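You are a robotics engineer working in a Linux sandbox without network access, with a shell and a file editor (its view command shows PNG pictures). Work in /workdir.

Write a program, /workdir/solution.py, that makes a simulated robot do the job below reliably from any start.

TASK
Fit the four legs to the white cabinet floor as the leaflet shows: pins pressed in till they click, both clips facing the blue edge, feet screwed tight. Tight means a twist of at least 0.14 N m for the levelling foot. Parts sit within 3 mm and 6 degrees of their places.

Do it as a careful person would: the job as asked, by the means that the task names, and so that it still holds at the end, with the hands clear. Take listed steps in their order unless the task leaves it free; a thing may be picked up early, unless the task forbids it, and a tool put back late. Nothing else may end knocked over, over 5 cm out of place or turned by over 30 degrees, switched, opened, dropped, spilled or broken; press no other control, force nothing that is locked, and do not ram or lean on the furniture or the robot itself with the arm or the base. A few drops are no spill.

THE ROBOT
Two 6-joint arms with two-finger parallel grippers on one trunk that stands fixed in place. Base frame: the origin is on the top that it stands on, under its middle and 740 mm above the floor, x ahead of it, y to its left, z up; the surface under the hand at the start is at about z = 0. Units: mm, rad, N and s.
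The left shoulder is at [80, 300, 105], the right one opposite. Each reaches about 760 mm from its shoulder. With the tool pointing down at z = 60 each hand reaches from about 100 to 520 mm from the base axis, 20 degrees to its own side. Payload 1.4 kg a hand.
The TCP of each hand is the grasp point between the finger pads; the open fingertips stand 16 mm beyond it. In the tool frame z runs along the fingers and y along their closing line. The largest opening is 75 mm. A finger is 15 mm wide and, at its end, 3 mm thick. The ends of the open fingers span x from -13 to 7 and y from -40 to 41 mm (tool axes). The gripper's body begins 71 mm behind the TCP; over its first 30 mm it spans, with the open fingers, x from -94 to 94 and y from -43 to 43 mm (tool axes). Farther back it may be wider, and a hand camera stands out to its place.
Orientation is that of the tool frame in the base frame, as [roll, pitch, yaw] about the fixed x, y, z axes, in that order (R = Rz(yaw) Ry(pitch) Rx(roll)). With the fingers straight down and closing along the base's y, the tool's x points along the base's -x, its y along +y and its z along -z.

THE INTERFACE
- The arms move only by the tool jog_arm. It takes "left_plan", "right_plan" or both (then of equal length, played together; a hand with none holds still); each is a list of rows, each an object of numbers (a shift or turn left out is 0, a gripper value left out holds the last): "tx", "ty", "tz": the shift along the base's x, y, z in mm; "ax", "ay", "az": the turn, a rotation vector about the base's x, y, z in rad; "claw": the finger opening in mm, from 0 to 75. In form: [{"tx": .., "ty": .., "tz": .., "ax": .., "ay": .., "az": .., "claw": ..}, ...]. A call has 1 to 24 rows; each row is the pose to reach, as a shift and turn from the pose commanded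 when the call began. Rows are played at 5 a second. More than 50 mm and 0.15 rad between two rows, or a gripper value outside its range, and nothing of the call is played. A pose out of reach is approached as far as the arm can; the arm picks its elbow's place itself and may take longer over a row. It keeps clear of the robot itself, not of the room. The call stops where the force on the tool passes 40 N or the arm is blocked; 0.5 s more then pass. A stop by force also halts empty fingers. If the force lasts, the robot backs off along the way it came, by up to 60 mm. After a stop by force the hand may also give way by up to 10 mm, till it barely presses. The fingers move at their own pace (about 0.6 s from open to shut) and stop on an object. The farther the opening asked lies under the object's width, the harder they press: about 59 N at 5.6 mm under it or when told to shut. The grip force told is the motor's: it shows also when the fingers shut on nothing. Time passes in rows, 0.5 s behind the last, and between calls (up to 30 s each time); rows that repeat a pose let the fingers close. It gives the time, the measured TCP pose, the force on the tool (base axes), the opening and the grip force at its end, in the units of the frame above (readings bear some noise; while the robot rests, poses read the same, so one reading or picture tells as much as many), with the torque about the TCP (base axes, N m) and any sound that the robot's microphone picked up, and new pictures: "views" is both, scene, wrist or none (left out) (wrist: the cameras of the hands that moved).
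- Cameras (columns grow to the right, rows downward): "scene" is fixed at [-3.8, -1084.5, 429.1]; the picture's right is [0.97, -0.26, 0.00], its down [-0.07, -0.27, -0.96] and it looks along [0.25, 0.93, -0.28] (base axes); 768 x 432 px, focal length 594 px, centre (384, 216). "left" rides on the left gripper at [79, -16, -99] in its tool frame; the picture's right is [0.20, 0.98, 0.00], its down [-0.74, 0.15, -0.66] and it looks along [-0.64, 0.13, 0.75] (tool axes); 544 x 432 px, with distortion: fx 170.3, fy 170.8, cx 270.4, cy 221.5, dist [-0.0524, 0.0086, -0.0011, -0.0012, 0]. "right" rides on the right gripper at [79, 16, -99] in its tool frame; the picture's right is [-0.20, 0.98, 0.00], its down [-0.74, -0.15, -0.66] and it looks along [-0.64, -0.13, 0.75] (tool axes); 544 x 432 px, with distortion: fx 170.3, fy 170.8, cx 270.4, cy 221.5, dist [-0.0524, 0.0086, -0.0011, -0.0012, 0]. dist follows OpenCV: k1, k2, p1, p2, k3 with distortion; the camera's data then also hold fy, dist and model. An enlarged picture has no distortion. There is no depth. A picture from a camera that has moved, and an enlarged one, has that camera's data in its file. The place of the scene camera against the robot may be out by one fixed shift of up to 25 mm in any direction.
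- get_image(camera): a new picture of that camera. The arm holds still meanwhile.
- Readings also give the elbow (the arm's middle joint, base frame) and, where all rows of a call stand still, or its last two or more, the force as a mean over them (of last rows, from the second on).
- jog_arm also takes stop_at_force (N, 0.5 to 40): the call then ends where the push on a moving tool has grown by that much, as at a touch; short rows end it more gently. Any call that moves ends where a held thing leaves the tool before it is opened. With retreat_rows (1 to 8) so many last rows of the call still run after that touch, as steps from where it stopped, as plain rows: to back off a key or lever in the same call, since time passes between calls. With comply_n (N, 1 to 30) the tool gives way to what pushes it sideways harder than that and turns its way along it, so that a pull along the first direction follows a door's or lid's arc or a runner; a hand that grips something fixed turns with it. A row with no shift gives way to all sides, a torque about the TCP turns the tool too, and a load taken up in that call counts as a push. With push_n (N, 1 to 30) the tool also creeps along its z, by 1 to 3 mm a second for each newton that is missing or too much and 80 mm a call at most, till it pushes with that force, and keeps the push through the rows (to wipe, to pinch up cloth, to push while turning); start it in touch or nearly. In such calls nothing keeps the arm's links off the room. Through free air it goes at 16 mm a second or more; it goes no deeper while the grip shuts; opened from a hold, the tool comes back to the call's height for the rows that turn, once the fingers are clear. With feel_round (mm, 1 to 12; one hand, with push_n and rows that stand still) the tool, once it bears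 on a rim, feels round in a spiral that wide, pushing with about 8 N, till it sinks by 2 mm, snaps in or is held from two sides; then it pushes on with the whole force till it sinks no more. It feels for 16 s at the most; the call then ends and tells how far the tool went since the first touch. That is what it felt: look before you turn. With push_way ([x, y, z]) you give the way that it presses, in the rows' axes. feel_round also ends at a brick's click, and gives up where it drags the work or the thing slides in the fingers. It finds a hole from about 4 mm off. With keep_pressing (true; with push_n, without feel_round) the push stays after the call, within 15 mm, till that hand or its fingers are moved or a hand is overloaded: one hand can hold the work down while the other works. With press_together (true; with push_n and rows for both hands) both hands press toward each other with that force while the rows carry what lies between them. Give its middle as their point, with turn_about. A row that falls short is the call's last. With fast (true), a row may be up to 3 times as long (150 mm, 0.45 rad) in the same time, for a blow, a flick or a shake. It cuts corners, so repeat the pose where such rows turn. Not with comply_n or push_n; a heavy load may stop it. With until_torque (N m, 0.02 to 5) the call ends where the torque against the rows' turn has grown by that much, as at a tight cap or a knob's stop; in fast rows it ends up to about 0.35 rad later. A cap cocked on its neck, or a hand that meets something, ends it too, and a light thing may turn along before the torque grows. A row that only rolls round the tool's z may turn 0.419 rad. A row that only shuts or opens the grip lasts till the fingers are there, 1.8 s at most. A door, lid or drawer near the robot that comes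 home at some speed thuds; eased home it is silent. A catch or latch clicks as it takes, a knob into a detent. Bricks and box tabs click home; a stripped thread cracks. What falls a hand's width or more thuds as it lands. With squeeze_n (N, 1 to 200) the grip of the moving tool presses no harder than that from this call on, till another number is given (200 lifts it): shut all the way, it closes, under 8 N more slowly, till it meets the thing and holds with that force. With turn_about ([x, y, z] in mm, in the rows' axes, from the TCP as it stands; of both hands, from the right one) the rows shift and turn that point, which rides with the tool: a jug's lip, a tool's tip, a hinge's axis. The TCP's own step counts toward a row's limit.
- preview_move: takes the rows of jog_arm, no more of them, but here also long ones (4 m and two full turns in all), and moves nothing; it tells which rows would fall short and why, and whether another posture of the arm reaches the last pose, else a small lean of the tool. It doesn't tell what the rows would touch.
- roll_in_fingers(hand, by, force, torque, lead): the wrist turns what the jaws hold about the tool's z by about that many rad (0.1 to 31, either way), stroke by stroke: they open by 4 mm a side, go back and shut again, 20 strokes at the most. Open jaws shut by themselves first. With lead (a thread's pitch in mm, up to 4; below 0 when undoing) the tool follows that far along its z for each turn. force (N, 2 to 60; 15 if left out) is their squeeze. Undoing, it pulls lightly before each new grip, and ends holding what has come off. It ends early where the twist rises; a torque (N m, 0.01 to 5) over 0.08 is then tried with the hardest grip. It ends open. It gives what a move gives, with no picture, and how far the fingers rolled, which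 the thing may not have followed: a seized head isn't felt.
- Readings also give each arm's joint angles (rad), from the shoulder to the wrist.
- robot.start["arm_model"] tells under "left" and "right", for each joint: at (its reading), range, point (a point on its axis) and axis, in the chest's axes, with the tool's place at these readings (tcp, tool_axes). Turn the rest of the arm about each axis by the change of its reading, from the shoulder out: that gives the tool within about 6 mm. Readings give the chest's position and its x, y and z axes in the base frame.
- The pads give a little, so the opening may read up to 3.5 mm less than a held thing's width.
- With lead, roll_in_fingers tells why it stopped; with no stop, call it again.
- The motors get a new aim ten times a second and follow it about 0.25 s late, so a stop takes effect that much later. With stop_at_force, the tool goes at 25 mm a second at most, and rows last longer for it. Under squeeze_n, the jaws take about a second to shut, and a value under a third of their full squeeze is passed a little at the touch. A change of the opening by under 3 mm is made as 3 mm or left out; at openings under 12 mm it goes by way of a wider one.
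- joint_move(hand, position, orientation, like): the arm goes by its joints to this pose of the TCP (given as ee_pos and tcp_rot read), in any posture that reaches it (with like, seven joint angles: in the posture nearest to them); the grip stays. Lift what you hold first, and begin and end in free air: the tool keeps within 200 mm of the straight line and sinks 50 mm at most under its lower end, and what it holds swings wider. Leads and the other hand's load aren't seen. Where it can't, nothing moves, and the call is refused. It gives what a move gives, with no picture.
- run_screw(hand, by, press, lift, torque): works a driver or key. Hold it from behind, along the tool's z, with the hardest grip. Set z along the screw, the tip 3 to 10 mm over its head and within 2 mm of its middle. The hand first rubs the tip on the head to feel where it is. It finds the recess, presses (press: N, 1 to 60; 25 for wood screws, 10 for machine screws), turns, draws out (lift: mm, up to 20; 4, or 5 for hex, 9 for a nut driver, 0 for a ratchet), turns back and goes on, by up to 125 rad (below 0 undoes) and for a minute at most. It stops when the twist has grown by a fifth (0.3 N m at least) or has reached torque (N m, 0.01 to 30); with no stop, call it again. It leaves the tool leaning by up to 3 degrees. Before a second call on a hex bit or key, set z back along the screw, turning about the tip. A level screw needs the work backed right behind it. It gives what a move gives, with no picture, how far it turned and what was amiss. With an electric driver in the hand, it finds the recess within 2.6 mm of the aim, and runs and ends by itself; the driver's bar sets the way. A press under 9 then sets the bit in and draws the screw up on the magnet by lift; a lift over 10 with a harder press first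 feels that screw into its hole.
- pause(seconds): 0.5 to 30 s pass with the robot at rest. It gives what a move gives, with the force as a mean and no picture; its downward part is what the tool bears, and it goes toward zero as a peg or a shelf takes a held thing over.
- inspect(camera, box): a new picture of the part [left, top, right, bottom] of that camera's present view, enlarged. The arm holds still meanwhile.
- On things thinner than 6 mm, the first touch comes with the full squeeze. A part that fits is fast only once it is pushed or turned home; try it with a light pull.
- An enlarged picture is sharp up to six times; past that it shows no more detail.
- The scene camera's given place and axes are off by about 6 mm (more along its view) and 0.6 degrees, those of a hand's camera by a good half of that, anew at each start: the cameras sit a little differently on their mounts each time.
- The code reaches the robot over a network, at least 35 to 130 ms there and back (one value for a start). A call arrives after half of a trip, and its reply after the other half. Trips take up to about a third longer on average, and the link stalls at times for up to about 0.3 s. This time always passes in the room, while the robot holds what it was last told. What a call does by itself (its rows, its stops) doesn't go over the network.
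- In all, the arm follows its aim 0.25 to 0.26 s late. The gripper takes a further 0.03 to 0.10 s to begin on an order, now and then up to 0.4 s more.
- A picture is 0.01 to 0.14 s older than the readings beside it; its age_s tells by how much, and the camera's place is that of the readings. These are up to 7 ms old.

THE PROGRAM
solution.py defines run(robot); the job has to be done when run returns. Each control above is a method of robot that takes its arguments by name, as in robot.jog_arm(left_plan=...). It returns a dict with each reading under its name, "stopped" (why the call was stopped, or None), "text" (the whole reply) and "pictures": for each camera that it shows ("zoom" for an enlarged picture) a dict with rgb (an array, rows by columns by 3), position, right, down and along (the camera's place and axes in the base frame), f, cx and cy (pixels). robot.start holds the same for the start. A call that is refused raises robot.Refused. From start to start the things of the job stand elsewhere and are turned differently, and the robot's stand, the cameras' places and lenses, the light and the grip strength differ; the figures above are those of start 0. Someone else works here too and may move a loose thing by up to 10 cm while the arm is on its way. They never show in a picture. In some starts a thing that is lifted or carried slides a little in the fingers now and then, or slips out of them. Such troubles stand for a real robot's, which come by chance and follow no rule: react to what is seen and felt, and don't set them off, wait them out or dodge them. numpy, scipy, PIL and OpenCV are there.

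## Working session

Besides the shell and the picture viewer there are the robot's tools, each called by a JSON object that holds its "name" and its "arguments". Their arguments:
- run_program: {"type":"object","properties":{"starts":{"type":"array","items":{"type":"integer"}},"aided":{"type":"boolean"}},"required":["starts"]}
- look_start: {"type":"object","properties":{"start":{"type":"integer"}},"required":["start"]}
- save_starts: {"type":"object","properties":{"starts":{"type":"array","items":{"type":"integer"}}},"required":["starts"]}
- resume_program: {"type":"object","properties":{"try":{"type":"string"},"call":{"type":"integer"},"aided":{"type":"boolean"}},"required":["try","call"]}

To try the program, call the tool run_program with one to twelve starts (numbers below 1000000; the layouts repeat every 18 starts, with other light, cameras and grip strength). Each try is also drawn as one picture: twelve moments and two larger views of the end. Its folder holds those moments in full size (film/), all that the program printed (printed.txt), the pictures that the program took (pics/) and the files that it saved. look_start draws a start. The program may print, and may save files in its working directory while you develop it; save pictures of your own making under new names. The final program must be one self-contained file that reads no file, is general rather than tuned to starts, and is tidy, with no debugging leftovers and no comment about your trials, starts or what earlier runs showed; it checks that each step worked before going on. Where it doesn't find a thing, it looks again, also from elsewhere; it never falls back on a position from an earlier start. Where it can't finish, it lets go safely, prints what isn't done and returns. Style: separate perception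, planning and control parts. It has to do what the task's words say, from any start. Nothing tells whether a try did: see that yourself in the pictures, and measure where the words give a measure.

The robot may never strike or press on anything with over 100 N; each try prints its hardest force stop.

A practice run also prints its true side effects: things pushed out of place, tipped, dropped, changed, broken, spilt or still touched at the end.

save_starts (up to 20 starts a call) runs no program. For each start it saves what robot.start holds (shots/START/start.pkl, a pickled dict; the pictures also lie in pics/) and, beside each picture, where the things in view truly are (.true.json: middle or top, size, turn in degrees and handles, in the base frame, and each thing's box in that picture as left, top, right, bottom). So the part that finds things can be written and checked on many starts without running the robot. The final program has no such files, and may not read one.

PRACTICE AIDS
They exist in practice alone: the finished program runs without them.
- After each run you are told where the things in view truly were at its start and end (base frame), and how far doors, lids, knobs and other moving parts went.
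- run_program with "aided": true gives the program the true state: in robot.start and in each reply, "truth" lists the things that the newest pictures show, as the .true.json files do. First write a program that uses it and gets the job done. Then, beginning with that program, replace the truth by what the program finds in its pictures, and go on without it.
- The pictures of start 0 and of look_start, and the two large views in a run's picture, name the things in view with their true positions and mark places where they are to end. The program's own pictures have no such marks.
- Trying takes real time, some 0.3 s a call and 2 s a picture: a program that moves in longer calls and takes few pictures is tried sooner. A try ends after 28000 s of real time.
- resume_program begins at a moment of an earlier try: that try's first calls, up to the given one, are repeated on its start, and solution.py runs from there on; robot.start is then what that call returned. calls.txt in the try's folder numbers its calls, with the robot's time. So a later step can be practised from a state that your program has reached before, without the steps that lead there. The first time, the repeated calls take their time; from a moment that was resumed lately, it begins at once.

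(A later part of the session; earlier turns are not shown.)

```bash
cd /workdir && cat src/40_scene.py src/dev.py x3.py
```

```text
@dataclass(eq=False)
class Part:
    kind: Kind
    frame: np.ndarray

    @property
    def place(self):
        return self.frame[:3, 3]

    @property
    def middle(self):
        return self.place + self.frame[:3, 2] * self.kind.shape.height / 2

    @property
    def tilt(self):
        return tilt_of(self.frame)

    @property
    def solid(self):
        return self.frame, self.kind.shape.hulls

    @property
    def posts(self):
        """Upright cylinders (x, y, radius, top) that contain the part."""
        lean, out = np.sin(self.tilt), []
        for radius, low, high in self.kind.shape.solids:
            heights = np.linspace(high, low, 2 + int((high - low) * lean / 10) if self.tilt else 1)
            out += [(x, y, radius, z + radius * lean) for x, y, z in carry(self.frame, np.outer(heights, UP))]
        if self.kind is CLIP:
            out += [(x, y, 4.5, z) for x, y, z in carry(self.frame, lattice(-28, np.linspace(-18, 18, 6), 13))]
        return out


class Ground:
    """The table from above: where it was seen bare, and where something stands that isn't known."""

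    LOW, CELL, SIZE = np.array([-200.0, -900.0]), 4.0, (250, 450)
    POINTS = lattice(LOW[0] + CELL * np.arange(SIZE[0]), LOW[1] + CELL * np.arange(SIZE[1]), 0)

    def __init__(self, views, earlier=None):
        bare, seen = np.zeros((2, len(self.POINTS)), bool) if earlier is None else earlier.record.copy()
        for view in views:
            pixels = view.project(self.POINTS)
            shows = view.shows(pixels, 1) & view.ahead(self.POINTS)
            seen |= shows
            bare |= shows & (view.at(view.colours, pixels) == GREEN)
        self.record, self.bare = np.array([bare, seen]), bare.reshape(self.SIZE)
        strange = cv2.morphologyEx((seen & ~bare).reshape(self.SIZE).astype(np.uint8), cv2.MORPH_OPEN, np.ones((4, 4)))
        self.depth = self.CELL * (distance_transform_edt(strange) - distance_transform_edt(1 - strange))

    def at(self, layer, points):
        index = np.clip((points[..., :2] - self.LOW) / self.CELL + 0.5, 0, np.subtract(self.SIZE, 1)).astype(int)
        return layer[index[..., 0], index[..., 1]]


class Scene:
    """What is known of the things on the table."""

    TALLEST = 80.0  # of what lies about, apart from leaflets

    def __init__(self, bases):
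        self.bases = bases
        self.board = self.leaflet = self.ground = None
        self.earlier = None  # the ground as it was mapped before the present search
        self.astray = set()  # the kinds of which a part has left its place
        self.loose, self.racks = [], []
        self.shunned = []  # the hand's poses in which the present step has gone wrong
        self.fitted = [{} for _ in HOLES]  # for each leg, the height of each kind of part on it

    def on_leg(self, hole, height):
        return self.board @ pose(position=HOLES[hole] + UP * height)

    def leg(self, hole):
        return [Part(kind, self.on_leg(hole, height)) for kind, height in self.fitted[hole].items()]

    def parts(self, but_leg=None):
        return self.loose + [part for hole in range(len(HOLES)) if hole != but_leg for part in self.leg(hole)]

    def open_holes(self, kind):
        return [hole for hole in kind.holes if kind not in self.fitted[hole]]

    def lacking(self, kind):
        return len(self.open_holes(kind)) - sum(part.kind is kind for part in self.loose)

    def add(self, part):
        self.loose.append(part)
        if part.kind is PIN and not part.tilt and self.on_surface(part.place[None])[0, 2] == 0:
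            self.racks.append(part.place * [1, 1, 0])

    def over_board(self, points):
        return (np.abs(carry(inverse(self.board), points)[:, :2]) < BOARD_HALF).all(1)

    def on_surface(self, points):
        """The points of the table, the floor or the pins' rack that lie under the given ones."""
        raised = self.over_board(points)
        for rack in self.racks:
            raised |= length(points[:, :2] - rack[:2]) < RACK_RADIUS - 6
        return np.c_[points[:, :2], BOARD_TOP * raised]

    def grounded(self, kind, frame):
        """A measured pose, at the height of the surface that the part must be lying on."""
        above = np.array([0, kind.rest, BOARD_TOP]) - carry(frame, kind.shape.corners)[:, 2].min()
        return shifted(frame, UP * np.clip(min(above, key=abs), -4, 4))

    def fixtures(self):
        """The leaflet and the arms' bases, as (frame, convex pieces)."""
        return [(self.leaflet, LEAFLET.hulls)] + [(upright([*base, 0]), ARM_BASE) for base in self.bases]

    def map_ground(self, views):
        known = self.fixtures() + [(upright(place), RACK) for place in self.racks] + [(self.board, BOARD.hulls)]
        known += [part.solid for part in self.parts()]
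        self.ground = Ground([view.without(known, 6) for view in views], self.earlier)

    def unhidden(self, view, frame, but=None, but_leg=None):
        """The view less the parts that stand nearer to the camera than the frame."""
        def far(place):
            return length(place[:2] - view.camera[:2, 3])

        return view.without([part.solid for part in self.parts(but_leg)
                             if part is not but and far(part.place) < far(frame[:3, 3])], 2)

    def has_room(self, kind, places):
        """Whether the middle of a part could be above each of the places, by all that is known to be there."""
        free = np.ones(len(places), bool)
        for base in self.bases:
            free &= (np.abs(places[:, :2] - base) > (45, 108)).any(1)
        for part in self.parts():
            free &= length(places[:, :2] - part.middle[:2]) > 0.8 * (kind.shape.radius + part.kind.shape.radius)
        return free

    def in_plain_view(self, view, part, within):
        clear = self.unhidden(view, part.frame, but=part)
        return view.distance(part.frame) < within and clear.shows(clear.project(carry(part.frame, part.kind.bounds(2))), 15).all()

    def looks_right(self, view, part):
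        frames = part.frame @ table_grid((-4, -4), (4, 4), 2)
        return likeliest([self.unhidden(view, part.frame, but=part)], part.kind.patches, frames)[1] > 0.6

    def unexplained(self, views):
        return [view.without(self.fixtures() + [part.solid for part in self.parts()], 1.5) for view in views]

    def hints(self, views, kind, places):
        """How well the colours agree with a part at each of the places; one that went astray may have fallen over."""
        scores = likeness(views, kind.patches, kind.standing(places))
        return np.maximum(scores, likeness(views, kind.heap, upright(places))) if kind in self.astray else scores

    def proposals(self, views, kind, centre):
        """Places about a centre where the colours hint at one more part of a kind, the likeliest first."""
        views = self.unexplained(views)
        ground = Ground(views)
        points = self.on_surface(Ground.POINTS[length(Ground.POINTS - centre) < 470])
        clear = ground.bare | self.over_board(Ground.POINTS).reshape(Ground.SIZE)
        roomy = ground.at(cv2.blur(clear.astype(np.float32), (27, 27)), points)
        near_something = ground.at(cv2.erode(ground.bare.astype(np.uint8), np.ones((11, 11))), points) == 0
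        keep = (roomy > 0.25) & near_something & self.has_room(kind, points)
        if kind in self.astray:
            keep &= self.earlier.at(self.earlier.depth, points) < 8
        points, found = points[keep], []
        scores = self.hints(views, kind, points) * np.minimum(1, 0.5 + roomy[keep])
        scores -= np.maximum(0, length(points - centre) - 330) / 700
        while len(points) and scores.max() > 0.45 and len(found) < 12:
            found.append(points[scores.argmax()])
            scores[length(points - found[-1]) < 1.5 * kind.shape.radius + 8] = 0
        return found


# ---------------------------------------------------------------- development add-on
import pickle, time, os, traceback, functools
np.set_printoptions(precision=1, suppress=True, linewidth=200, legacy='1.25')
class D: out=None; depth=0; n=0; calls=0; truth=[]; moves=[]; job=None; t=0; views=[]; T0=time.time(); tag=''
NM={'socket':'leg socket','pin':'locking pin','tube':'leg tube','clip':'toe kick clip','foot':'levelling foot'}
def keep(f,x):
    with open(f,'ab') as g: pickle.dump(x,g)
def say(*a): print(' '*D.depth+' '.join(map(str,a)),file=D.out,flush=True)
def brief(x):
    if isinstance(x,Kind): return x.name
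    if isinstance(x,Part): return f'{x.kind.name}@{x.place}'
    if isinstance(x,Arm): return x.side
    if isinstance(x,Grasp): return f'lean{np.degrees(x.lean):.0f}q{np.degrees(x.twist):.0f}'
    if isinstance(x,View): return 'view'
    if isinstance(x,(tuple,list)): return '('+' '.join(brief(y) for y in x[:5])+')'
    if isinstance(x,np.ndarray) and x.shape==(4,4): return f'{x[:3,3]}y{np.degrees(yaw_of(x if x[2,2]>0 else x@pose(TOOL_DOWN))):.0f}'
    if isinstance(x,np.ndarray) and x.size>6: return 'arr'
    return f'{x:.2f}' if isinstance(x,float) else str(x)
def trace(cls,names):
    for name in names:
        def wrap(f,name=name):
            @functools.wraps(f)
            def g(self,*a,**k):
                say(f'{name} {" ".join(map(brief,a))} [c{D.calls} t{D.t:.0f} r{time.time()-D.T0:.0f}]');D.depth+=1
                try:
                    r=f(self,*a,**k)
                    if r is not None and not isinstance(r,View): say('->',brief(r))
                    return r
                except (Setback,Impasse) as e:
                    if not hasattr(e,'told'): e.told=1;say('SETBACK',e)
                    raise
                finally: D.depth-=1
            return g
        if hasattr(cls,name): setattr(cls,name,wrap(getattr(cls,name)))
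class Spy:
    def __init__(s,robot): s._r=robot;s.start=robot.start;s.Refused=robot.Refused
    def __getattr__(s,name):
        def call(**k):
            r=getattr(s._r,name)(**k);D.calls+=1;D.t=r.get('time_s',D.t);D.last=r
            if name=='jog_arm':
                side='left' if 'left_plan' in k else 'right'
                keep('jogs.pkl',dict(c=D.calls,side=side,rows=k[side+'_plan'],opt={a:b for a,b in k.items() if 'plan' not in a},stop=r['stopped'],pos=r[side+'_ee_pos'],rot=r[side+'_tcp_rot'],q=r[side+'_joint angles'],F=r[side+'_contact_force'],T=r[side+'_wrist_torque'],gap=r[side+'_finger_gap'],t=D.t))
                if r['stopped'] and 'torque' not in r['stopped']: say('STOPPED',r['stopped'])
                if r.get('heard'): say('HEARD',r['heard'])
            if r.get('truth') and r.get('pictures'): D.truth=r['truth']
            if 'left_ee_pos' in r: D.reply=r
            return r
        return call
def overlay(view,items,label):
    im=(255*(view.image/255)**(1/1.6)).astype(np.uint8)[...,::-1].copy();im[view.hidden>0]=im[view.hidden>0]*[1,.8,.8]
    for shape,frame,col in items:
        for u in view.outline(shape,frame)[1]: cv2.circle(im,tuple(int(round(v*16)) for v in u),12,col,-1,cv2.LINE_AA,4)
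    cv2.putText(im,label,(3,18),0,.55,(0,255,255),2);cv2.imwrite(f'v{D.n:03d}.jpg',im,[1,85]);D.n+=1
def true_near(name,p):
    c=[x for x in D.truth if x['name']==NM.get(name,name)]
    if not c: return ''
    x=min(c,key=lambda x:length(np.array(x['centre'][:2])-p[:2]));return f"{name}:{x['centre'][:2]} z{x['foot_top_z']} t{x['tilt']} y{x['yaw']:.0f}".replace('.0','')
def to_true(p):
    b=[x for x in D.truth if x['name']=='cabinet floor']
    if not b or D.job.scene.board is None: return p
    B=upright([*b[0]['centre'][:2],0],np.radians(b[0]['yaw']+90));return carry(shifted(B,B[:3,0])@inverse(D.job.scene.board),p[None])[0]
_locate=locate
def locate(shape,view,priors,doubt,ways,step=.8):
    t=time.time();f=_locate(shape,view,priors,doubt,ways,step);name=next((k.name for k in KINDS if k.shape is shape),'pin' if shape is PIN_HEAD else 'clip' if shape is CLIP_RING else 'plate' if shape is CLIP_PLATE else 'hole')
    P=np.reshape(priors,(-1,4,4));prior=P[length(difference(P,f.frame)).argmin()]
    say(f'v{D.n:03d} {name} sup {f.support:.2f} n {f.count:.0f} at {f.frame[:3,3]} {'t%.0f/%.0f'%(np.degrees(tilt_of(f.frame)),np.degrees(bearing(f.frame[:3,2]))) if tilt_of(f.frame)>.1 else 'y%.0f'%np.degrees(yaw_of(f.frame)) if name in ('plate','clip') else ''} d {difference(f.frame,prior)/[1,1,1,3.49,3.49,3.49]} {time.time()-t:.1f}s',true_near(name,to_true(f.frame[:3,3])))
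    keep('views.pkl',dict(n=D.n,name=name,image=view.image.astype(np.uint8),hidden=np.packbits(view.hidden),cam=view.camera,hand=view.hand,focal=view.focal,centre=view.centre,prior=prior,priors=priors,step=step,doubt=doubt,ways=ways,frame=f.frame,support=f.support,truth=D.truth))
    overlay(view,[(shape,f.frame,(0,0,255))],f'{D.n} {name} {f.support:.2f} {f.count:.0f}');return f
_calibrate=calibrate
def calibrate(*a):
    r=_calibrate(*a);say('calibrate',len(a[1]),brief(r));return r
_look=Arm.look
def look(s):
    v=_look(s);sc=D.job.scene
    say(f'v{D.n:03d} wide',brief(s.hand));keep('views.pkl',dict(n=D.n,name='wide',image=v.image.astype(np.uint8),q=s.q,side=s.side,gap=s.gap,truth=D.truth))
    overlay(v,([(BOARD,sc.board,(0,0,255))] if sc.board is not None else [])+[(p.kind.shape,p.frame,(255,0,255)) for p in sc.parts() if v.ahead(p.place)],f'{D.n} wide');return v
Arm.look=look
_follow=Arm.follow
def follow(s,rows,push=0.0,**k):
    q0,lead0=s.q,s.lead;r=_follow(s,rows,push,**k);g=s.kinematics.true_pose(rows[-1]);F=np.array(D.reply[s.side+'_contact_force'])
    keep('moves.pkl',dict(side=s.side,q0=q0,rows=rows,q=s.q,aim=s.aim,lead=s.lead,lead0=lead0,push=push,F=F,T=D.reply[s.side+'_wrist_torque'],held=s.held and s.held.kind.name,stop=r))
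    say(f'~{len(rows)} {brief(s.hand)} miss {difference(s.hand,g)/[1,1,1,3.49,3.49,3.49]} push {push} F {F} Tz {D.reply[s.side+"_wrist_torque"][2]} gap {s.gap}',f'load z {s.load[2,3]:.1f}' if s.held else '',D.reply.get('heard') or '',r or '');return r
Arm.follow=follow
_fingers=Arm.set_fingers
def set_fingers(s,gap):
    _fingers(s,gap);say(f'fingers {gap:.0f} -> {s.gap} {D.reply[s.side+"_finger_force"]}N',D.reply.get('heard') or '',D.reply['stopped'] or '')
Arm.set_fingers=set_fingers
_proposals=Scene.proposals
def proposals(s,views,kind,centre):
    t=time.time();r=_proposals(s,views,kind,centre);say('proposals',kind.name,' '.join(f'{f[0]:.0f},{f[1]:.0f}' for f in r),f'{time.time()-t:.1f}s');return r
Scene.proposals=proposals
def snapshot(job):
    robots=[a.robot for a in job.arms]
    for a in job.arms: a.robot=None
    import sys,types
    class P(pickle.Pickler):
        def persistent_id(s,o):
            if isinstance(o,Kind): return 'kind:'+o.name
            if isinstance(o,type) and globals().get(o.__name__) is o and o.__module__==Job.__module__: return 'class:'+o.__name__
    views=job.views;job.views=[copy.copy(v) for v in views]
    for v in job.views: v.image=v.image[:1,:1]
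    with open(f'job{D.calls:04d}.pkl','wb') as f: P(f).dump(job)
    job.views=views
    for a,r in zip(job.arms,robots): a.robot=r
def restore(path,robot):
    class U(pickle.Unpickler):
        def persistent_load(s,i):
            a,b=i.split(':');return globals()[b] if a=='class' else next(k for k in KINDS if k.name==b)
    job=U(open(path,'rb')).load()
    for a in job.arms: a.robot=robot
    return job
_carry=Job.carry_out
def carry_out(s,*a):
    if SNAP and not s.arm.held: snapshot(s)
    if 'enough' in globals() and enough(s,*a): raise Impasse('enough')
    return _carry(s,*a)
Job.carry_out=carry_out
def odd():
    return ' '.join(f"{x['name'].split()[-1]}{x['centre']}t{x['tilt']}y{x['yaw']:.0f}".replace('.0','').replace(', ',',') for x in D.truth if x['name'] in NM.values())
_recover=Job.recover
def recover(s,e,*a,**k):
    if SNAP: 
        s.arm.look();say('TRUTH',odd())
    return _recover(s,e,*a,**k)
Job.recover=recover
trace(Job,[n for n in vars(Job) if callable(getattr(Job,n)) and n not in ('__init__','space','go','go_to','use','look','over','height','measure','work','fit','inspect_leg','see_held','click_home','handiest','lose','confirm')])
_low=Space.low_route
def low_route(s,a,b):
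    t=time.time();w=_low(s,a,b);say('low_route',None if w is None else (s.kinematics.true_pose(w)@s.held.frame)[::2,2,3].round().astype(int).tolist(),f'{time.time()-t:.1f}s');return w
Space.low_route=low_route
_init=Job.__init__
def init(s,robot):
    if RESUME:
        s.__dict__.update(restore(RESUME,robot).__dict__);Job.survey=lambda s:None;D.calls=int(RESUME[-8:-4])
    else: _init(s,robot)
    D.job=s
Job.__init__=init
_run=run
def run(robot):
    D.out=open('out.txt','w');say(os.getcwd(),time.ctime(),os.getpid());D.truth=robot.start.get('truth',[]);D.T0=time.time();D.calls=D.n=D.depth=0;D.moves=[];D.views=[]
    try: _run(Spy(robot))
    except Exception:
        say(traceback.format_exc());print(traceback.format_exc()[-600:])
    finally:
        import resource;say('END',D.calls,D.t,time.time()-D.T0,'cpu',time.process_time(),'MB',resource.getrusage(0).ru_maxrss//1024)
# experiment: two legs only, each part is let go of once on its way (some tipped first), no screwing
import types
_work=Job.work
def work(s):
    D.rng=np.random.default_rng(int(abs(s.arms[0].kinematics.tool[:3,3].sum())*1000+s.arms[0].wide_picture['rgb'].sum())%2**31)
    a,b=int(D.rng.integers(2)),2+int(D.rng.integers(2))
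    s.steps=[x for x in s.steps if x[0]=='fit' and x[2] in (a,b)];D.dropped=set();D.known=None
    _work(s)
Job.work=work
def screw(s,hole):
    s.scene.fitted[hole][FOOT]=THREAD_START;FOOT.seat=THREAD_START;return True
Job.screw=screw
_go=Job.go
def go(s,q,gap=None):
    arm=s.arm
    if arm.held and s.steps[0] not in D.dropped:
        D.dropped.add(s.steps[0]);sp=s.space(held=arm.held);way=sp.low_route(arm.q,q)
        if way is not None:
            rows=sp.rows(way,25);k=max(1,int(len(rows)*D.rng.uniform(.1,.85)));arm.travel(rows[:k]);tip=D.rng.random()<.6
            if tip:
                for ang in D.rng.permutation([-.8,-.6,.6,.8]):
                    h=shifted(arm.hand,UP*12)@pose(turn([0,ang,0]));c,qq=sp.cost([h[None]],14,6)
                    if np.isfinite(c[0]) and np.abs(qq[0,0]-arm.q).max()<1.2: arm.move(h);break
            say('DROP',arm.held.kind.name,brief(arm.load),'tilt %.0f'%np.degrees(tilt_of(arm.load)))
            D.known=list(s.scene.loose);arm.held=None;arm.set_fingers(arm.gap+14);raise Slip('let go')
    return _go(s,q,gap)
Job.go=go
_pf=plan_fetch
def plan_fetch(scene,spaces,kind,hole):
    mine=[p for p in scene.loose if p.kind is kind and D.known is not None and p not in D.known]
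    if D.known is not None and D.job.steps[0] in D.dropped:
        say('FOUND' if mine else 'NOT FOUND',*[f'{brief(p)} tilt {np.degrees(p.tilt):.0f} '+true_near(kind.name,to_true(p.middle)) for p in mine])
        if mine: scene=types.SimpleNamespace(loose=mine,open_holes=lambda k:[hole],on_leg=scene.on_leg)
    r=_pf(scene,spaces,kind,hole);say('plan_fetch',brief(r));return r
def enough(s,action,kind,hole): return time.time()-D.T0>4200
```

```bash
cd /workdir && sed -n 286,304p src/50_planning.py && cat src/30_vision.py
```

```text
    @property
    def hold(self):
        """The height on the part at which the pads take it; from below, that is its widest place."""
        if abs(self.lean) > 1.75:
            return np.mean(max(self.kind.shape.solids)[1:])
        return max(self.kind.hold, tip_depth(self.lean) + 3.5)

    @property
    def grip(self):
        """The part's pose in the tool frame."""
        axes, middle = hand_axes(self.twist, self.lean), [(self.kind.width - self.width) / 2, 0, self.hold]
        return inverse(backed(pose(axes, middle - axes @ PAD), self.shallow))


def grasps(part):
    kind, tilt, leans = part.kind, part.tilt, np.r_[LEANS, np.radians([-6, -14, 46])]
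    if not tilt:
        twists = np.radians((0, -20, 20, 90, 180, 270) if kind is CLIP else (0,))


# ======================================================================================
# Perception
# ======================================================================================

class View:
    """A picture of a hand's camera, with that camera's true pose."""

    def __init__(self, picture, kinematics, q):
        self.kinematics, self.q = kinematics, q
        self.image = picture["rgb"]
        self.size = np.array(self.image.shape[1::-1])
        self.focal = np.array([picture["f"], picture.get("fy", picture["f"])])
        self.centre = np.array([picture["cx"], picture["cy"]]) - 0.5
        self.lens = np.array(picture.get("dist", np.zeros(5)), float)
        self.hidden = np.zeros(self.image.shape[:2], np.uint8)
        self.colours = None
        self.relocate()

    def relocate(self):
        """Work out the camera's pose from the arm's newest calibration."""
        self.hand = self.kinematics.true_pose(self.q)
        self.camera = self.hand @ self.kinematics.mount

    def distance(self, frame):
        return length(frame[..., :3, 3] - self.camera[:3, 3])

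    def project(self, points):
        local = (points - self.camera[:3, 3]) @ self.camera[:3, :3]
        depth = np.maximum(local[..., 2], 0.3 * length(local) + 1e-6)
        x, y = local[..., 0] / depth, local[..., 1] / depth
        k1, k2, p1, p2 = self.lens[:4]
        r2 = x * x + y * y
        gain = 1 + k1 * r2 + k2 * r2 * r2
        return self.centre + self.focal * np.stack([x * gain + 2 * p1 * x * y + p2 * (r2 + 2 * x * x),
                                                    y * gain + p1 * (r2 + 2 * y * y) + 2 * p2 * x * y], -1)

    def scale(self, point):
        """Pixels per mm at the point."""
        return self.focal[0] / max(30.0, (point - self.camera[:3, 3]) @ self.camera[:3, 2])

    def ahead(self, points):
        return unit(points - self.camera[:3, 3]) @ self.camera[:3, 2] > 0.3

    def without(self, things, margin):
        """The view less the pixels that these (frame, convex pieces) cover, and margin mm around them."""
        view = copy.copy(self)
        view.hidden = self.hidden.copy()
        for frame, hulls in things:
            for hull in hulls:
                points = carry(frame, hull)
                points = ((points[:, None] + points) / 2).reshape(-1, 3) if len(hull) <= 8 else points
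                if self.ahead(points).any():
                    outline = cv2.convexHull(np.round(self.project(points)).astype(np.int32))
                    cv2.fillPoly(view.hidden, [outline], 1)
                    cv2.polylines(view.hidden, [outline], True, 1, 1 + int(2 * margin * self.scale(points.mean(0))))
        return view

    def shows(self, pixels, border=4):
        inside = ((pixels > border) & (pixels < self.size - 1 - border)).all(-1)
        return inside & (self.at(self.hidden, pixels) == 0)

    def at(self, layer, pixels):
        index = np.clip(pixels + 0.5, 0, self.size - 1).astype(int)
        return layer[index[..., 1], index[..., 0]]

    def outline(self, shape, frame):
        """The shape's edges that should show: points in its frame, pixels, normals, and whether these point to dark."""
        points, tangents, darker = shape.contours(carry(inverse(frame), self.camera[None, :3, 3])[0])
        pixels = self.project(carry(frame, points))
        run = unit(self.project(carry(frame, points + 0.1 * tangents)) - pixels)
        normals = np.c_[-run[:, 1], run[:, 0]]
        sign = np.sign(((self.project(carry(frame, points + 0.1 * darker)) - pixels) * normals).sum(1))
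        normals[sign < 0] *= -1
        keep = self.shows(pixels)
        return points[keep], pixels[keep], normals[keep], sign[keep] != 0

    def edges(self, pixels, normals, signed, reach):
        """How far along each normal the best edge lies, and how distinct it is (0 to 1)."""
        steps = np.arange(-reach - 2.5, reach + 2.51, 0.5)
        image, colours = self.image.astype(np.float32), 0
        for aside in (-1, 0, 1):
            grid = (pixels + aside * normals[:, ::-1] * [-1, 1])[:, None] + steps[:, None] * normals[:, None]
            colours = colours + cv2.remap(image, grid.astype(np.float32), None, cv2.INTER_LINEAR,
                                          borderMode=cv2.BORDER_REPLICATE) / 3
        slope = 2 * gaussian_filter1d(colours, 1.5, axis=1, order=1)[:, 4:-4]
        strength = np.where(signed[:, None], np.maximum(-slope[..., 0], 0), np.sqrt((slope ** 2).mean(-1)))
        before, middle, after = strength[:, :-2], strength[:, 1:-1], strength[:, 2:]
        contrast = middle / (colours.mean(-1)[:, 5:-5] + 30)
        peaks = contrast * ((middle >= before) & (middle > after))
        best = (np.sqrt(peaks) * np.exp(-0.5 * (steps[5:-5] / reach) ** 2)).argmax(1)
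        row = np.arange(len(best))
        a, b, c = before[row, best], middle[row, best], after[row, best]
        offset = steps[5:-5][best] + np.clip(0.25 * (a - c) / np.minimum(a - 2 * b + c, -1e-6), -0.5, 0.5)
        return offset, np.clip((peaks[row, best] - 0.02) / 0.08, 0, 1)

    def edge_field(self, width):
        """The picture's structure tensor, blurred over so many pixels."""
        smooth = cv2.GaussianBlur(np.log(self.image.astype(np.float32) + 30), None, width)
        slopes = np.stack([cv2.Sobel(smooth, -1, 1, 0), cv2.Sobel(smooth, -1, 0, 1)], -1) * np.float32(width / 8)
        slopes[self.hidden > 0] = 0
        return np.einsum("...ca,...cb->...ab", slopes, slopes) / 3

    def scores(self, shape, frame, candidates, field):
        """How much more of the shape's outline lies on edges than would by chance, for poses near the frame."""
        points, _, normals, _ = self.outline(shape, frame)
        every = max(1, len(points) // 120)

        def score(frames):
            seen = self.at(field, self.project(carry(frames, points[::every])))
            across = np.einsum("...pab,pa,pb->...p", seen, normals[::every], normals[::every])
            along = np.maximum(seen[..., 0, 0] + seen[..., 1, 1] - across, 0)
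            match = np.sqrt(np.clip((np.sqrt(np.abs(across)) - np.sqrt(along)) / 0.15, 0, 1))
            return (match - Fit.CHANCE).sum(-1) * every

        return in_batches(score, candidates, 600)


class Fit:
    """A shape's pose, fitted to the edges of some views. spread: its prior root covariance, as steps of nudged()."""

    CHANCE, ENOUGH = 0.3, 0.45  # shares of an outline on edges: where there is no such thing, and to count as seen

    def __init__(self, shape, views, prior, spread, start=None, reaches=(4, 3, 2, 1.5, 1.5)):
        self.frame = prior if start is None else start
        stiffness = np.linalg.inv(spread @ spread.T)
        self.support, self.count, self.information = 0.0, 0, np.zeros((6, 6))
        for reach in reaches:
            found = [self._matches(shape, view, reach) for view in views]
            jac, miss, weight = (np.concatenate(column) for column in zip(*found))
            if len(miss) < 12:
                self.support, self.count = 0.0, 0
                break
            step, off, width = np.zeros(6), difference(self.frame, prior), max(0.45, reach / 4)
            for _ in range(4):
                trust = weight / (1 + ((miss - jac @ step) / width) ** 2) ** 1.5
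                self.information = (jac.T * trust) @ jac / (1.5 * width) ** 2
                step = np.linalg.solve(self.information + stiffness,
                                       (jac.T * trust) @ miss / (1.5 * width) ** 2 - stiffness @ off)
            self.frame = nudged(self.frame, step)
            agree = np.minimum(1, 2 * weight) * (np.abs(miss - jac @ step) < 0.8)
            self.support, self.count = agree.mean(), agree.sum()
        self.doubt = np.sqrt(np.diag(np.linalg.inv(self.information + stiffness)))

    @property
    def merit(self):
        return self.count * (1 - self.CHANCE / max(self.support, 0.01))

    def convinces(self, count):
        return self.support >= self.ENOUGH and self.count >= count

    def _matches(self, shape, view, reach):
        points, pixels, normals, signed = view.outline(shape, self.frame)
        if not len(points):
            return np.zeros((0, 6)), np.zeros(0), np.zeros(0)
        miss, weight = view.edges(pixels, normals, signed, reach)
        moved = np.stack([view.project(carry(nudged(self.frame, 0.01 * e), points)) for e in np.eye(6)], -1)
        return ((moved - pixels[..., None]) * normals[..., None]).sum(1) / 0.01, miss, weight


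def spread(shift, tilt, yaw=0.01, axes=np.eye(3)):
    """Root covariance of a pose: mm along the axes, degrees about the first two and about the third."""
    out = np.zeros((6, 6))
    out[:3, :3] = axes * shift
    out[3:, 3:] = axes * np.radians(np.r_[np.broadcast_to(tilt, 2), yaw]) * LEVER
    return out


def around(frame, ways, step):
    """The poses on a grid about the frame; each of the ways is a step of nudged() that reaches to the grid's end."""
    lines = [np.linspace(-1, 1, 1 + 2 * int(np.ceil(length(way[:3]) / step + length(way[3:]) / 6)))
             for way in ways]
    steps = np.stack(np.meshgrid(*lines), -1).reshape(-1, len(ways)) @ np.array(ways)
    return pose(turn(steps[:, 3:] / LEVER) @ frame[:3, :3], frame[:3, 3] + steps[:, :3])


def locate(shape, view, priors, doubt, ways, step=0.8):
    """The best of several fits, begun at the likeliest poses of grids about one or more priors."""
    priors, starts = np.reshape(priors, (-1, 4, 4)), []
    field = view.edge_field(max(1.0, 0.56 * step * view.scale(priors[0, :3, 3])))
    for prior in priors:
        candidates = around(prior, ways, step)
        scores = view.scores(shape, prior, candidates, field)
        for _ in range(3 if len(priors) == 1 else 1):
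            starts.append((scores.max(), prior, candidates[scores.argmax()]))
            scores[length(difference(candidates, starts[-1][2]) * [1, 1, 1, 0.2, 0.2, 0.2]) < 1.3] = -np.inf
    reaches = np.maximum(step * np.array([5, 3.7, 2.5, 1.5, 0]), 1.5)
    return max((Fit(shape, [view], prior, doubt, start, reaches)
                for _, prior, start in sorted(starts, key=lambda start: -start[0])[:8]), key=lambda fit: fit.merit)


def colour_classes(image):
    """What each pixel of a wide picture looks like; the grey gripper at its lower edge gives the white balance."""
    light = np.log(cv2.GaussianBlur(image.astype(np.float32), None, 0.7) + 4)
    tint = np.stack([light[..., 1] - light[..., 0], light[..., 1] - light[..., 2]], -1)
    rows, columns = image.shape[:2]
    tint -= np.median(tint[-rows // 8:, columns * 4 // 9:columns * 5 // 9].reshape(-1, 2), 0)
    cool, warm, light = tint[..., 0], tint[..., 1], light.mean(-1)
    green = (cool > 0.06) & (warm > 0.04) & (warm < 0.45)
    light -= np.percentile(light[green], 60) if green.sum() > 2000 else np.median(light)
    plain = (np.abs(cool) < 0.16) & (np.abs(warm) < 0.25)
    return np.select([(warm > 0.85) & (cool > -0.35), (cool > 0.2) & (warm < 0), green & (light > -0.85),
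                      light < -0.55, plain & (light > 0.25), plain],
                     [YELLOW, BLUE, GREEN, DARK, WHITE, GREY], OTHER).astype(np.uint8)


def likeness(views, patches, frames):
    """How well the colours seen agree with a thing's patches (0 to 1), for each frame; near views count more."""
    def score(frames):
        weights = np.array([view.distance(frames) ** -3.0 for view in views])
        total = np.ones(len(frames))
        for points, colours in patches:
            agree, seen, points = [], [], carry(frames, points)
            for view in views:
                pixels = view.project(points)
                shows = view.shows(pixels, 1)
                agree.append((shows & (view.at(view.colours, pixels) & colours > 0)).mean(-1))
                seen.append(shows.mean(-1))
            unseen = 0.15 * (weights * (np.array(seen) > 0)).max(0) + 1e-12
            total *= (weights * agree).sum(0) / ((weights * seen).sum(0) + unseen)
        return total ** (1 / len(patches))

    return in_batches(score, frames, 3000)


def likeliest(views, patches, frames):
    scores = likeness(views, patches, frames)
    return frames[scores.argmax()], scores.max()


def table_grid(low, high, step, yaws=0.0):
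    grid = lattice(np.arange(low[0], high[0] + 0.1, step), np.arange(low[1], high[1] + 0.1, step), yaws)
    return upright(grid * [1, 1, 0], grid[:, 2])


def board_guesses(views, frames, count):
    """Some distinct frames at which the colours look most like the floor; its thin blue edge is made to look broad."""
    views = [copy.copy(view) for view in views]
    for view in views:
        view.colours = view.colours | cv2.dilate(view.colours & BLUE, np.ones((17, 17)))
    scores = likeness(views, BOARD.patches, frames)
    for _ in range(count):
        if scores.max() > 0.4:
            best = frames[scores.argmax()]
            scores[length(frames[:, :2, 3] - best[:2, 3]) + 120 * length(frames[:, :2, 0] - best[:2, 0]) < 36] = 0
            yield best


def find_board(view, near):
    """The cabinet floor near a pose, in one wide picture; None if it doesn't show well."""
    guesses = board_guesses([view], near @ table_grid((-56, -56), (56, 56), 8, np.radians(np.arange(-15, 16, 5))), 3)
    for guess in itertools.chain([near], guesses):
        for reaches in (12, 8, 5, 3, 2, 2), (25, 17, 12, 8, 5, 3, 2, 2):
            fit = Fit(BOARD, [view], guess, spread(25, 4, 5), reaches=reaches)
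            if fit.support > 0.8 and fit.count > 90 and fit.doubt.max() < 4:
                return fit
    return None


def seek_board(views):
    """The pose of the cabinet floor, sought all over the table in wide pictures; None if it isn't found."""
    eye = np.mean([view.camera[:2, 3] for view in views], 0)
    for guess in board_guesses(views, table_grid(eye - 500, eye + 500, 20, np.radians(np.arange(0, 360, 12))), 6):
        for view in views:
            fit = find_board(view, guess)
            if fit and likeness([view], BOARD.patches, fit.frame[None])[0] > 0.6:
                return upright(fit.frame[:3, 3] * [1, 1, 0], yaw_of(fit.frame))
    return None


def find_leaflet(views, board):
    """The leaflet, which faces the robot from behind the floor."""
    frames = upright(board[:3, 3]) @ table_grid((140, -240), (300, 240), 12, np.radians(np.arange(-20, 21, 4)))
    best = likeliest(views, LEAFLET.patches, frames)[0]
    frames = best @ table_grid((-12, -20), (12, 20), 4, np.radians(np.arange(-4, 5)))
    best = likeliest(views, LEAFLET.patches, frames)[0]
    return Fit(LEAFLET, views, best, spread([5, 5, 0.1], [0.01, 1], 1.5, best[:3, :3]), reaches=(4, 3, 2)).frame


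def find_plate(view, ring_fit):
    """A clip, given the fit of its ring: the turn at which its plate shows. Unconvincing if it shows at none."""
    if not ring_fit.convinces(25):
        return ring_fit
    turns = ring_fit.frame @ upright(np.zeros(3), np.radians(np.arange(0, 360, 10)))
    plate = locate(CLIP_PLATE, view, turns, spread(0.4, 0.7, 5), [np.r_[0, 0, 0, UP * LEVER * 0.09]])
    if not plate.convinces(18):
        return Fit(CLIP.shape, [], plate.frame, spread(1, 1), reaches=())
    return Fit(CLIP.shape, [view], plate.frame, spread(1, 0.7, 3))


def find_resting(kind, view, near, reach):
    """A loose part within reach mm of a pose."""
    ways = list(np.eye(6)[:2] * reach)
    if tilt_of(near) > 0.1:
        return locate(kind.shape, view, near, spread([reach, reach, 2], 3, 4), ways + [np.eye(6)[5] * LEVER * 0.06])
    fit = locate({PIN: PIN_HEAD, CLIP: CLIP_RING}.get(kind, kind.shape), view, near, spread([reach, reach, 1.5], 0.5), ways)
    return find_plate(view, fit) if kind is CLIP else fit


def find_astray(kind, view, place):
    """A part near a place of a surface, standing or fallen over, at any turn."""
    priors = [upright(place, np.radians(np.arange(0, 360, 360 if tilt == 180 else 5))) @ kind.resting(np.radians(tilt))
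              for tilt in kind.tilts]
    fallen = locate(kind.shape, view, np.concatenate(priors), spread([12, 12, 4], 5, 5), np.eye(6)[:2] * 16, 1.6)
    return max(find_resting(kind, view, kind.standing(place), 14), fallen, key=lambda fit: fit.merit)


def find_on_leg(kind, view, near):
    """A round part on a leg's axis, at about the height of a pose."""
    return locate(PIN_HEAD if kind is PIN else kind.shape, view, near, spread([2.5, 2.5, 8], 1),
                  list(np.eye(6)[:3] * [[2.4], [2.4], [10]]))


def find_clip_on_leg(view, near):
    """A clip on a leg's axis, at any turn."""
    return find_plate(view, locate(CLIP_RING, view, near, spread([1, 1, 4], 1), np.eye(6)[:3] * [[0.8], [0.8], [4]]))


def find_held(kind, view, grip, reach, swings=(0,)):
    """A part between the fingers, within reach mm of where grip (its pose in the tool frame) has it.

    swings: the angles (degrees) by which it may have turned about the pads.
    """
    axes = view.hand[:3, :3]
    ways = [np.r_[axis * far, 0, 0, 0] for axis, far in zip(axes.T, (reach, 1.5, reach))]
    doubt = spread([reach, 1.5, reach], 1, 3 if kind is CLIP else 0.01, (view.hand @ grip)[:3, :3])
    doubt[:3, :3] = axes * [reach, 1.5, reach]
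    doubt = np.c_[doubt, np.r_[0, 0, 0, axes[:, 1] * np.radians(min(reach / 2, 3)) * LEVER]]
    swung = pose(turn(np.outer(np.radians(swings), [0, 1, 0])), PAD) @ pose(position=-PAD)
    return locate(kind.shape, view, view.hand @ swung @ grip, doubt, ways, 0.8 if len(swings) == 1 else 1.5)


def tidied(kind, frame):
    """A measured pose, less the turn of a round part about its axis and any slight tilt."""
    tilt = tilt_of(frame)
    if tilt < 0.15:
        return upright(frame[:3, 3], yaw_of(frame) if kind is CLIP else 0.0)
    if kind is CLIP:
        return frame
    if tilt > np.pi - 0.15:
        return pose(TOOL_DOWN, frame[:3, 3])
    return upright(frame[:3, 3], bearing(frame[:3, 2])) @ pose(turn([0, tilt, 0]))


def sighting(view, fit):
    """A fit of the floor as evidence on the arm: its pose in the camera, and a weight for steps away from it."""
    lever = np.eye(6)
    lever[:3, 3:] = np.cross(fit.frame[:3, 3] - view.camera[:3, 3], np.eye(3)) / LEVER
    covariance = np.linalg.inv(fit.information + 1e-4 * np.eye(6)) + 0.4 ** 2 * lever @ lever.T
    return view.q, inverse(view.camera) @ fit.frame, np.linalg.inv(np.linalg.cholesky(covariance))


def calibrate(kinematics, sightings, board, board_known):
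    """Fit the arm's errors to its sightings of the floor. Returns the floor's pose."""
    q, seen, weights = map(np.array, zip(*sightings))
    count = len(kinematics.errors)

    def placed(x):
        return upright([x[-3], x[-2], 0], x[-1] / LEVER)

    def residual(x):
        kinematics.set_errors(x[:count])
        miss = difference(kinematics.true_pose(q) @ kinematics.mount @ seen, placed(x))
        return np.r_[(weights @ miss[..., None]).ravel(), (x[:count] - kinematics.EXPECTED) / kinematics.SPREAD,
                     (x[count:] - first[count:]) * (10.0 if board_known else 1e-3)]

    first = np.r_[kinematics.errors, board[:2, 3], yaw_of(board) * LEVER]
    best = gauss_newton(residual, first, 4)
    kinematics.set_errors(best[:count])
    return placed(best)
```

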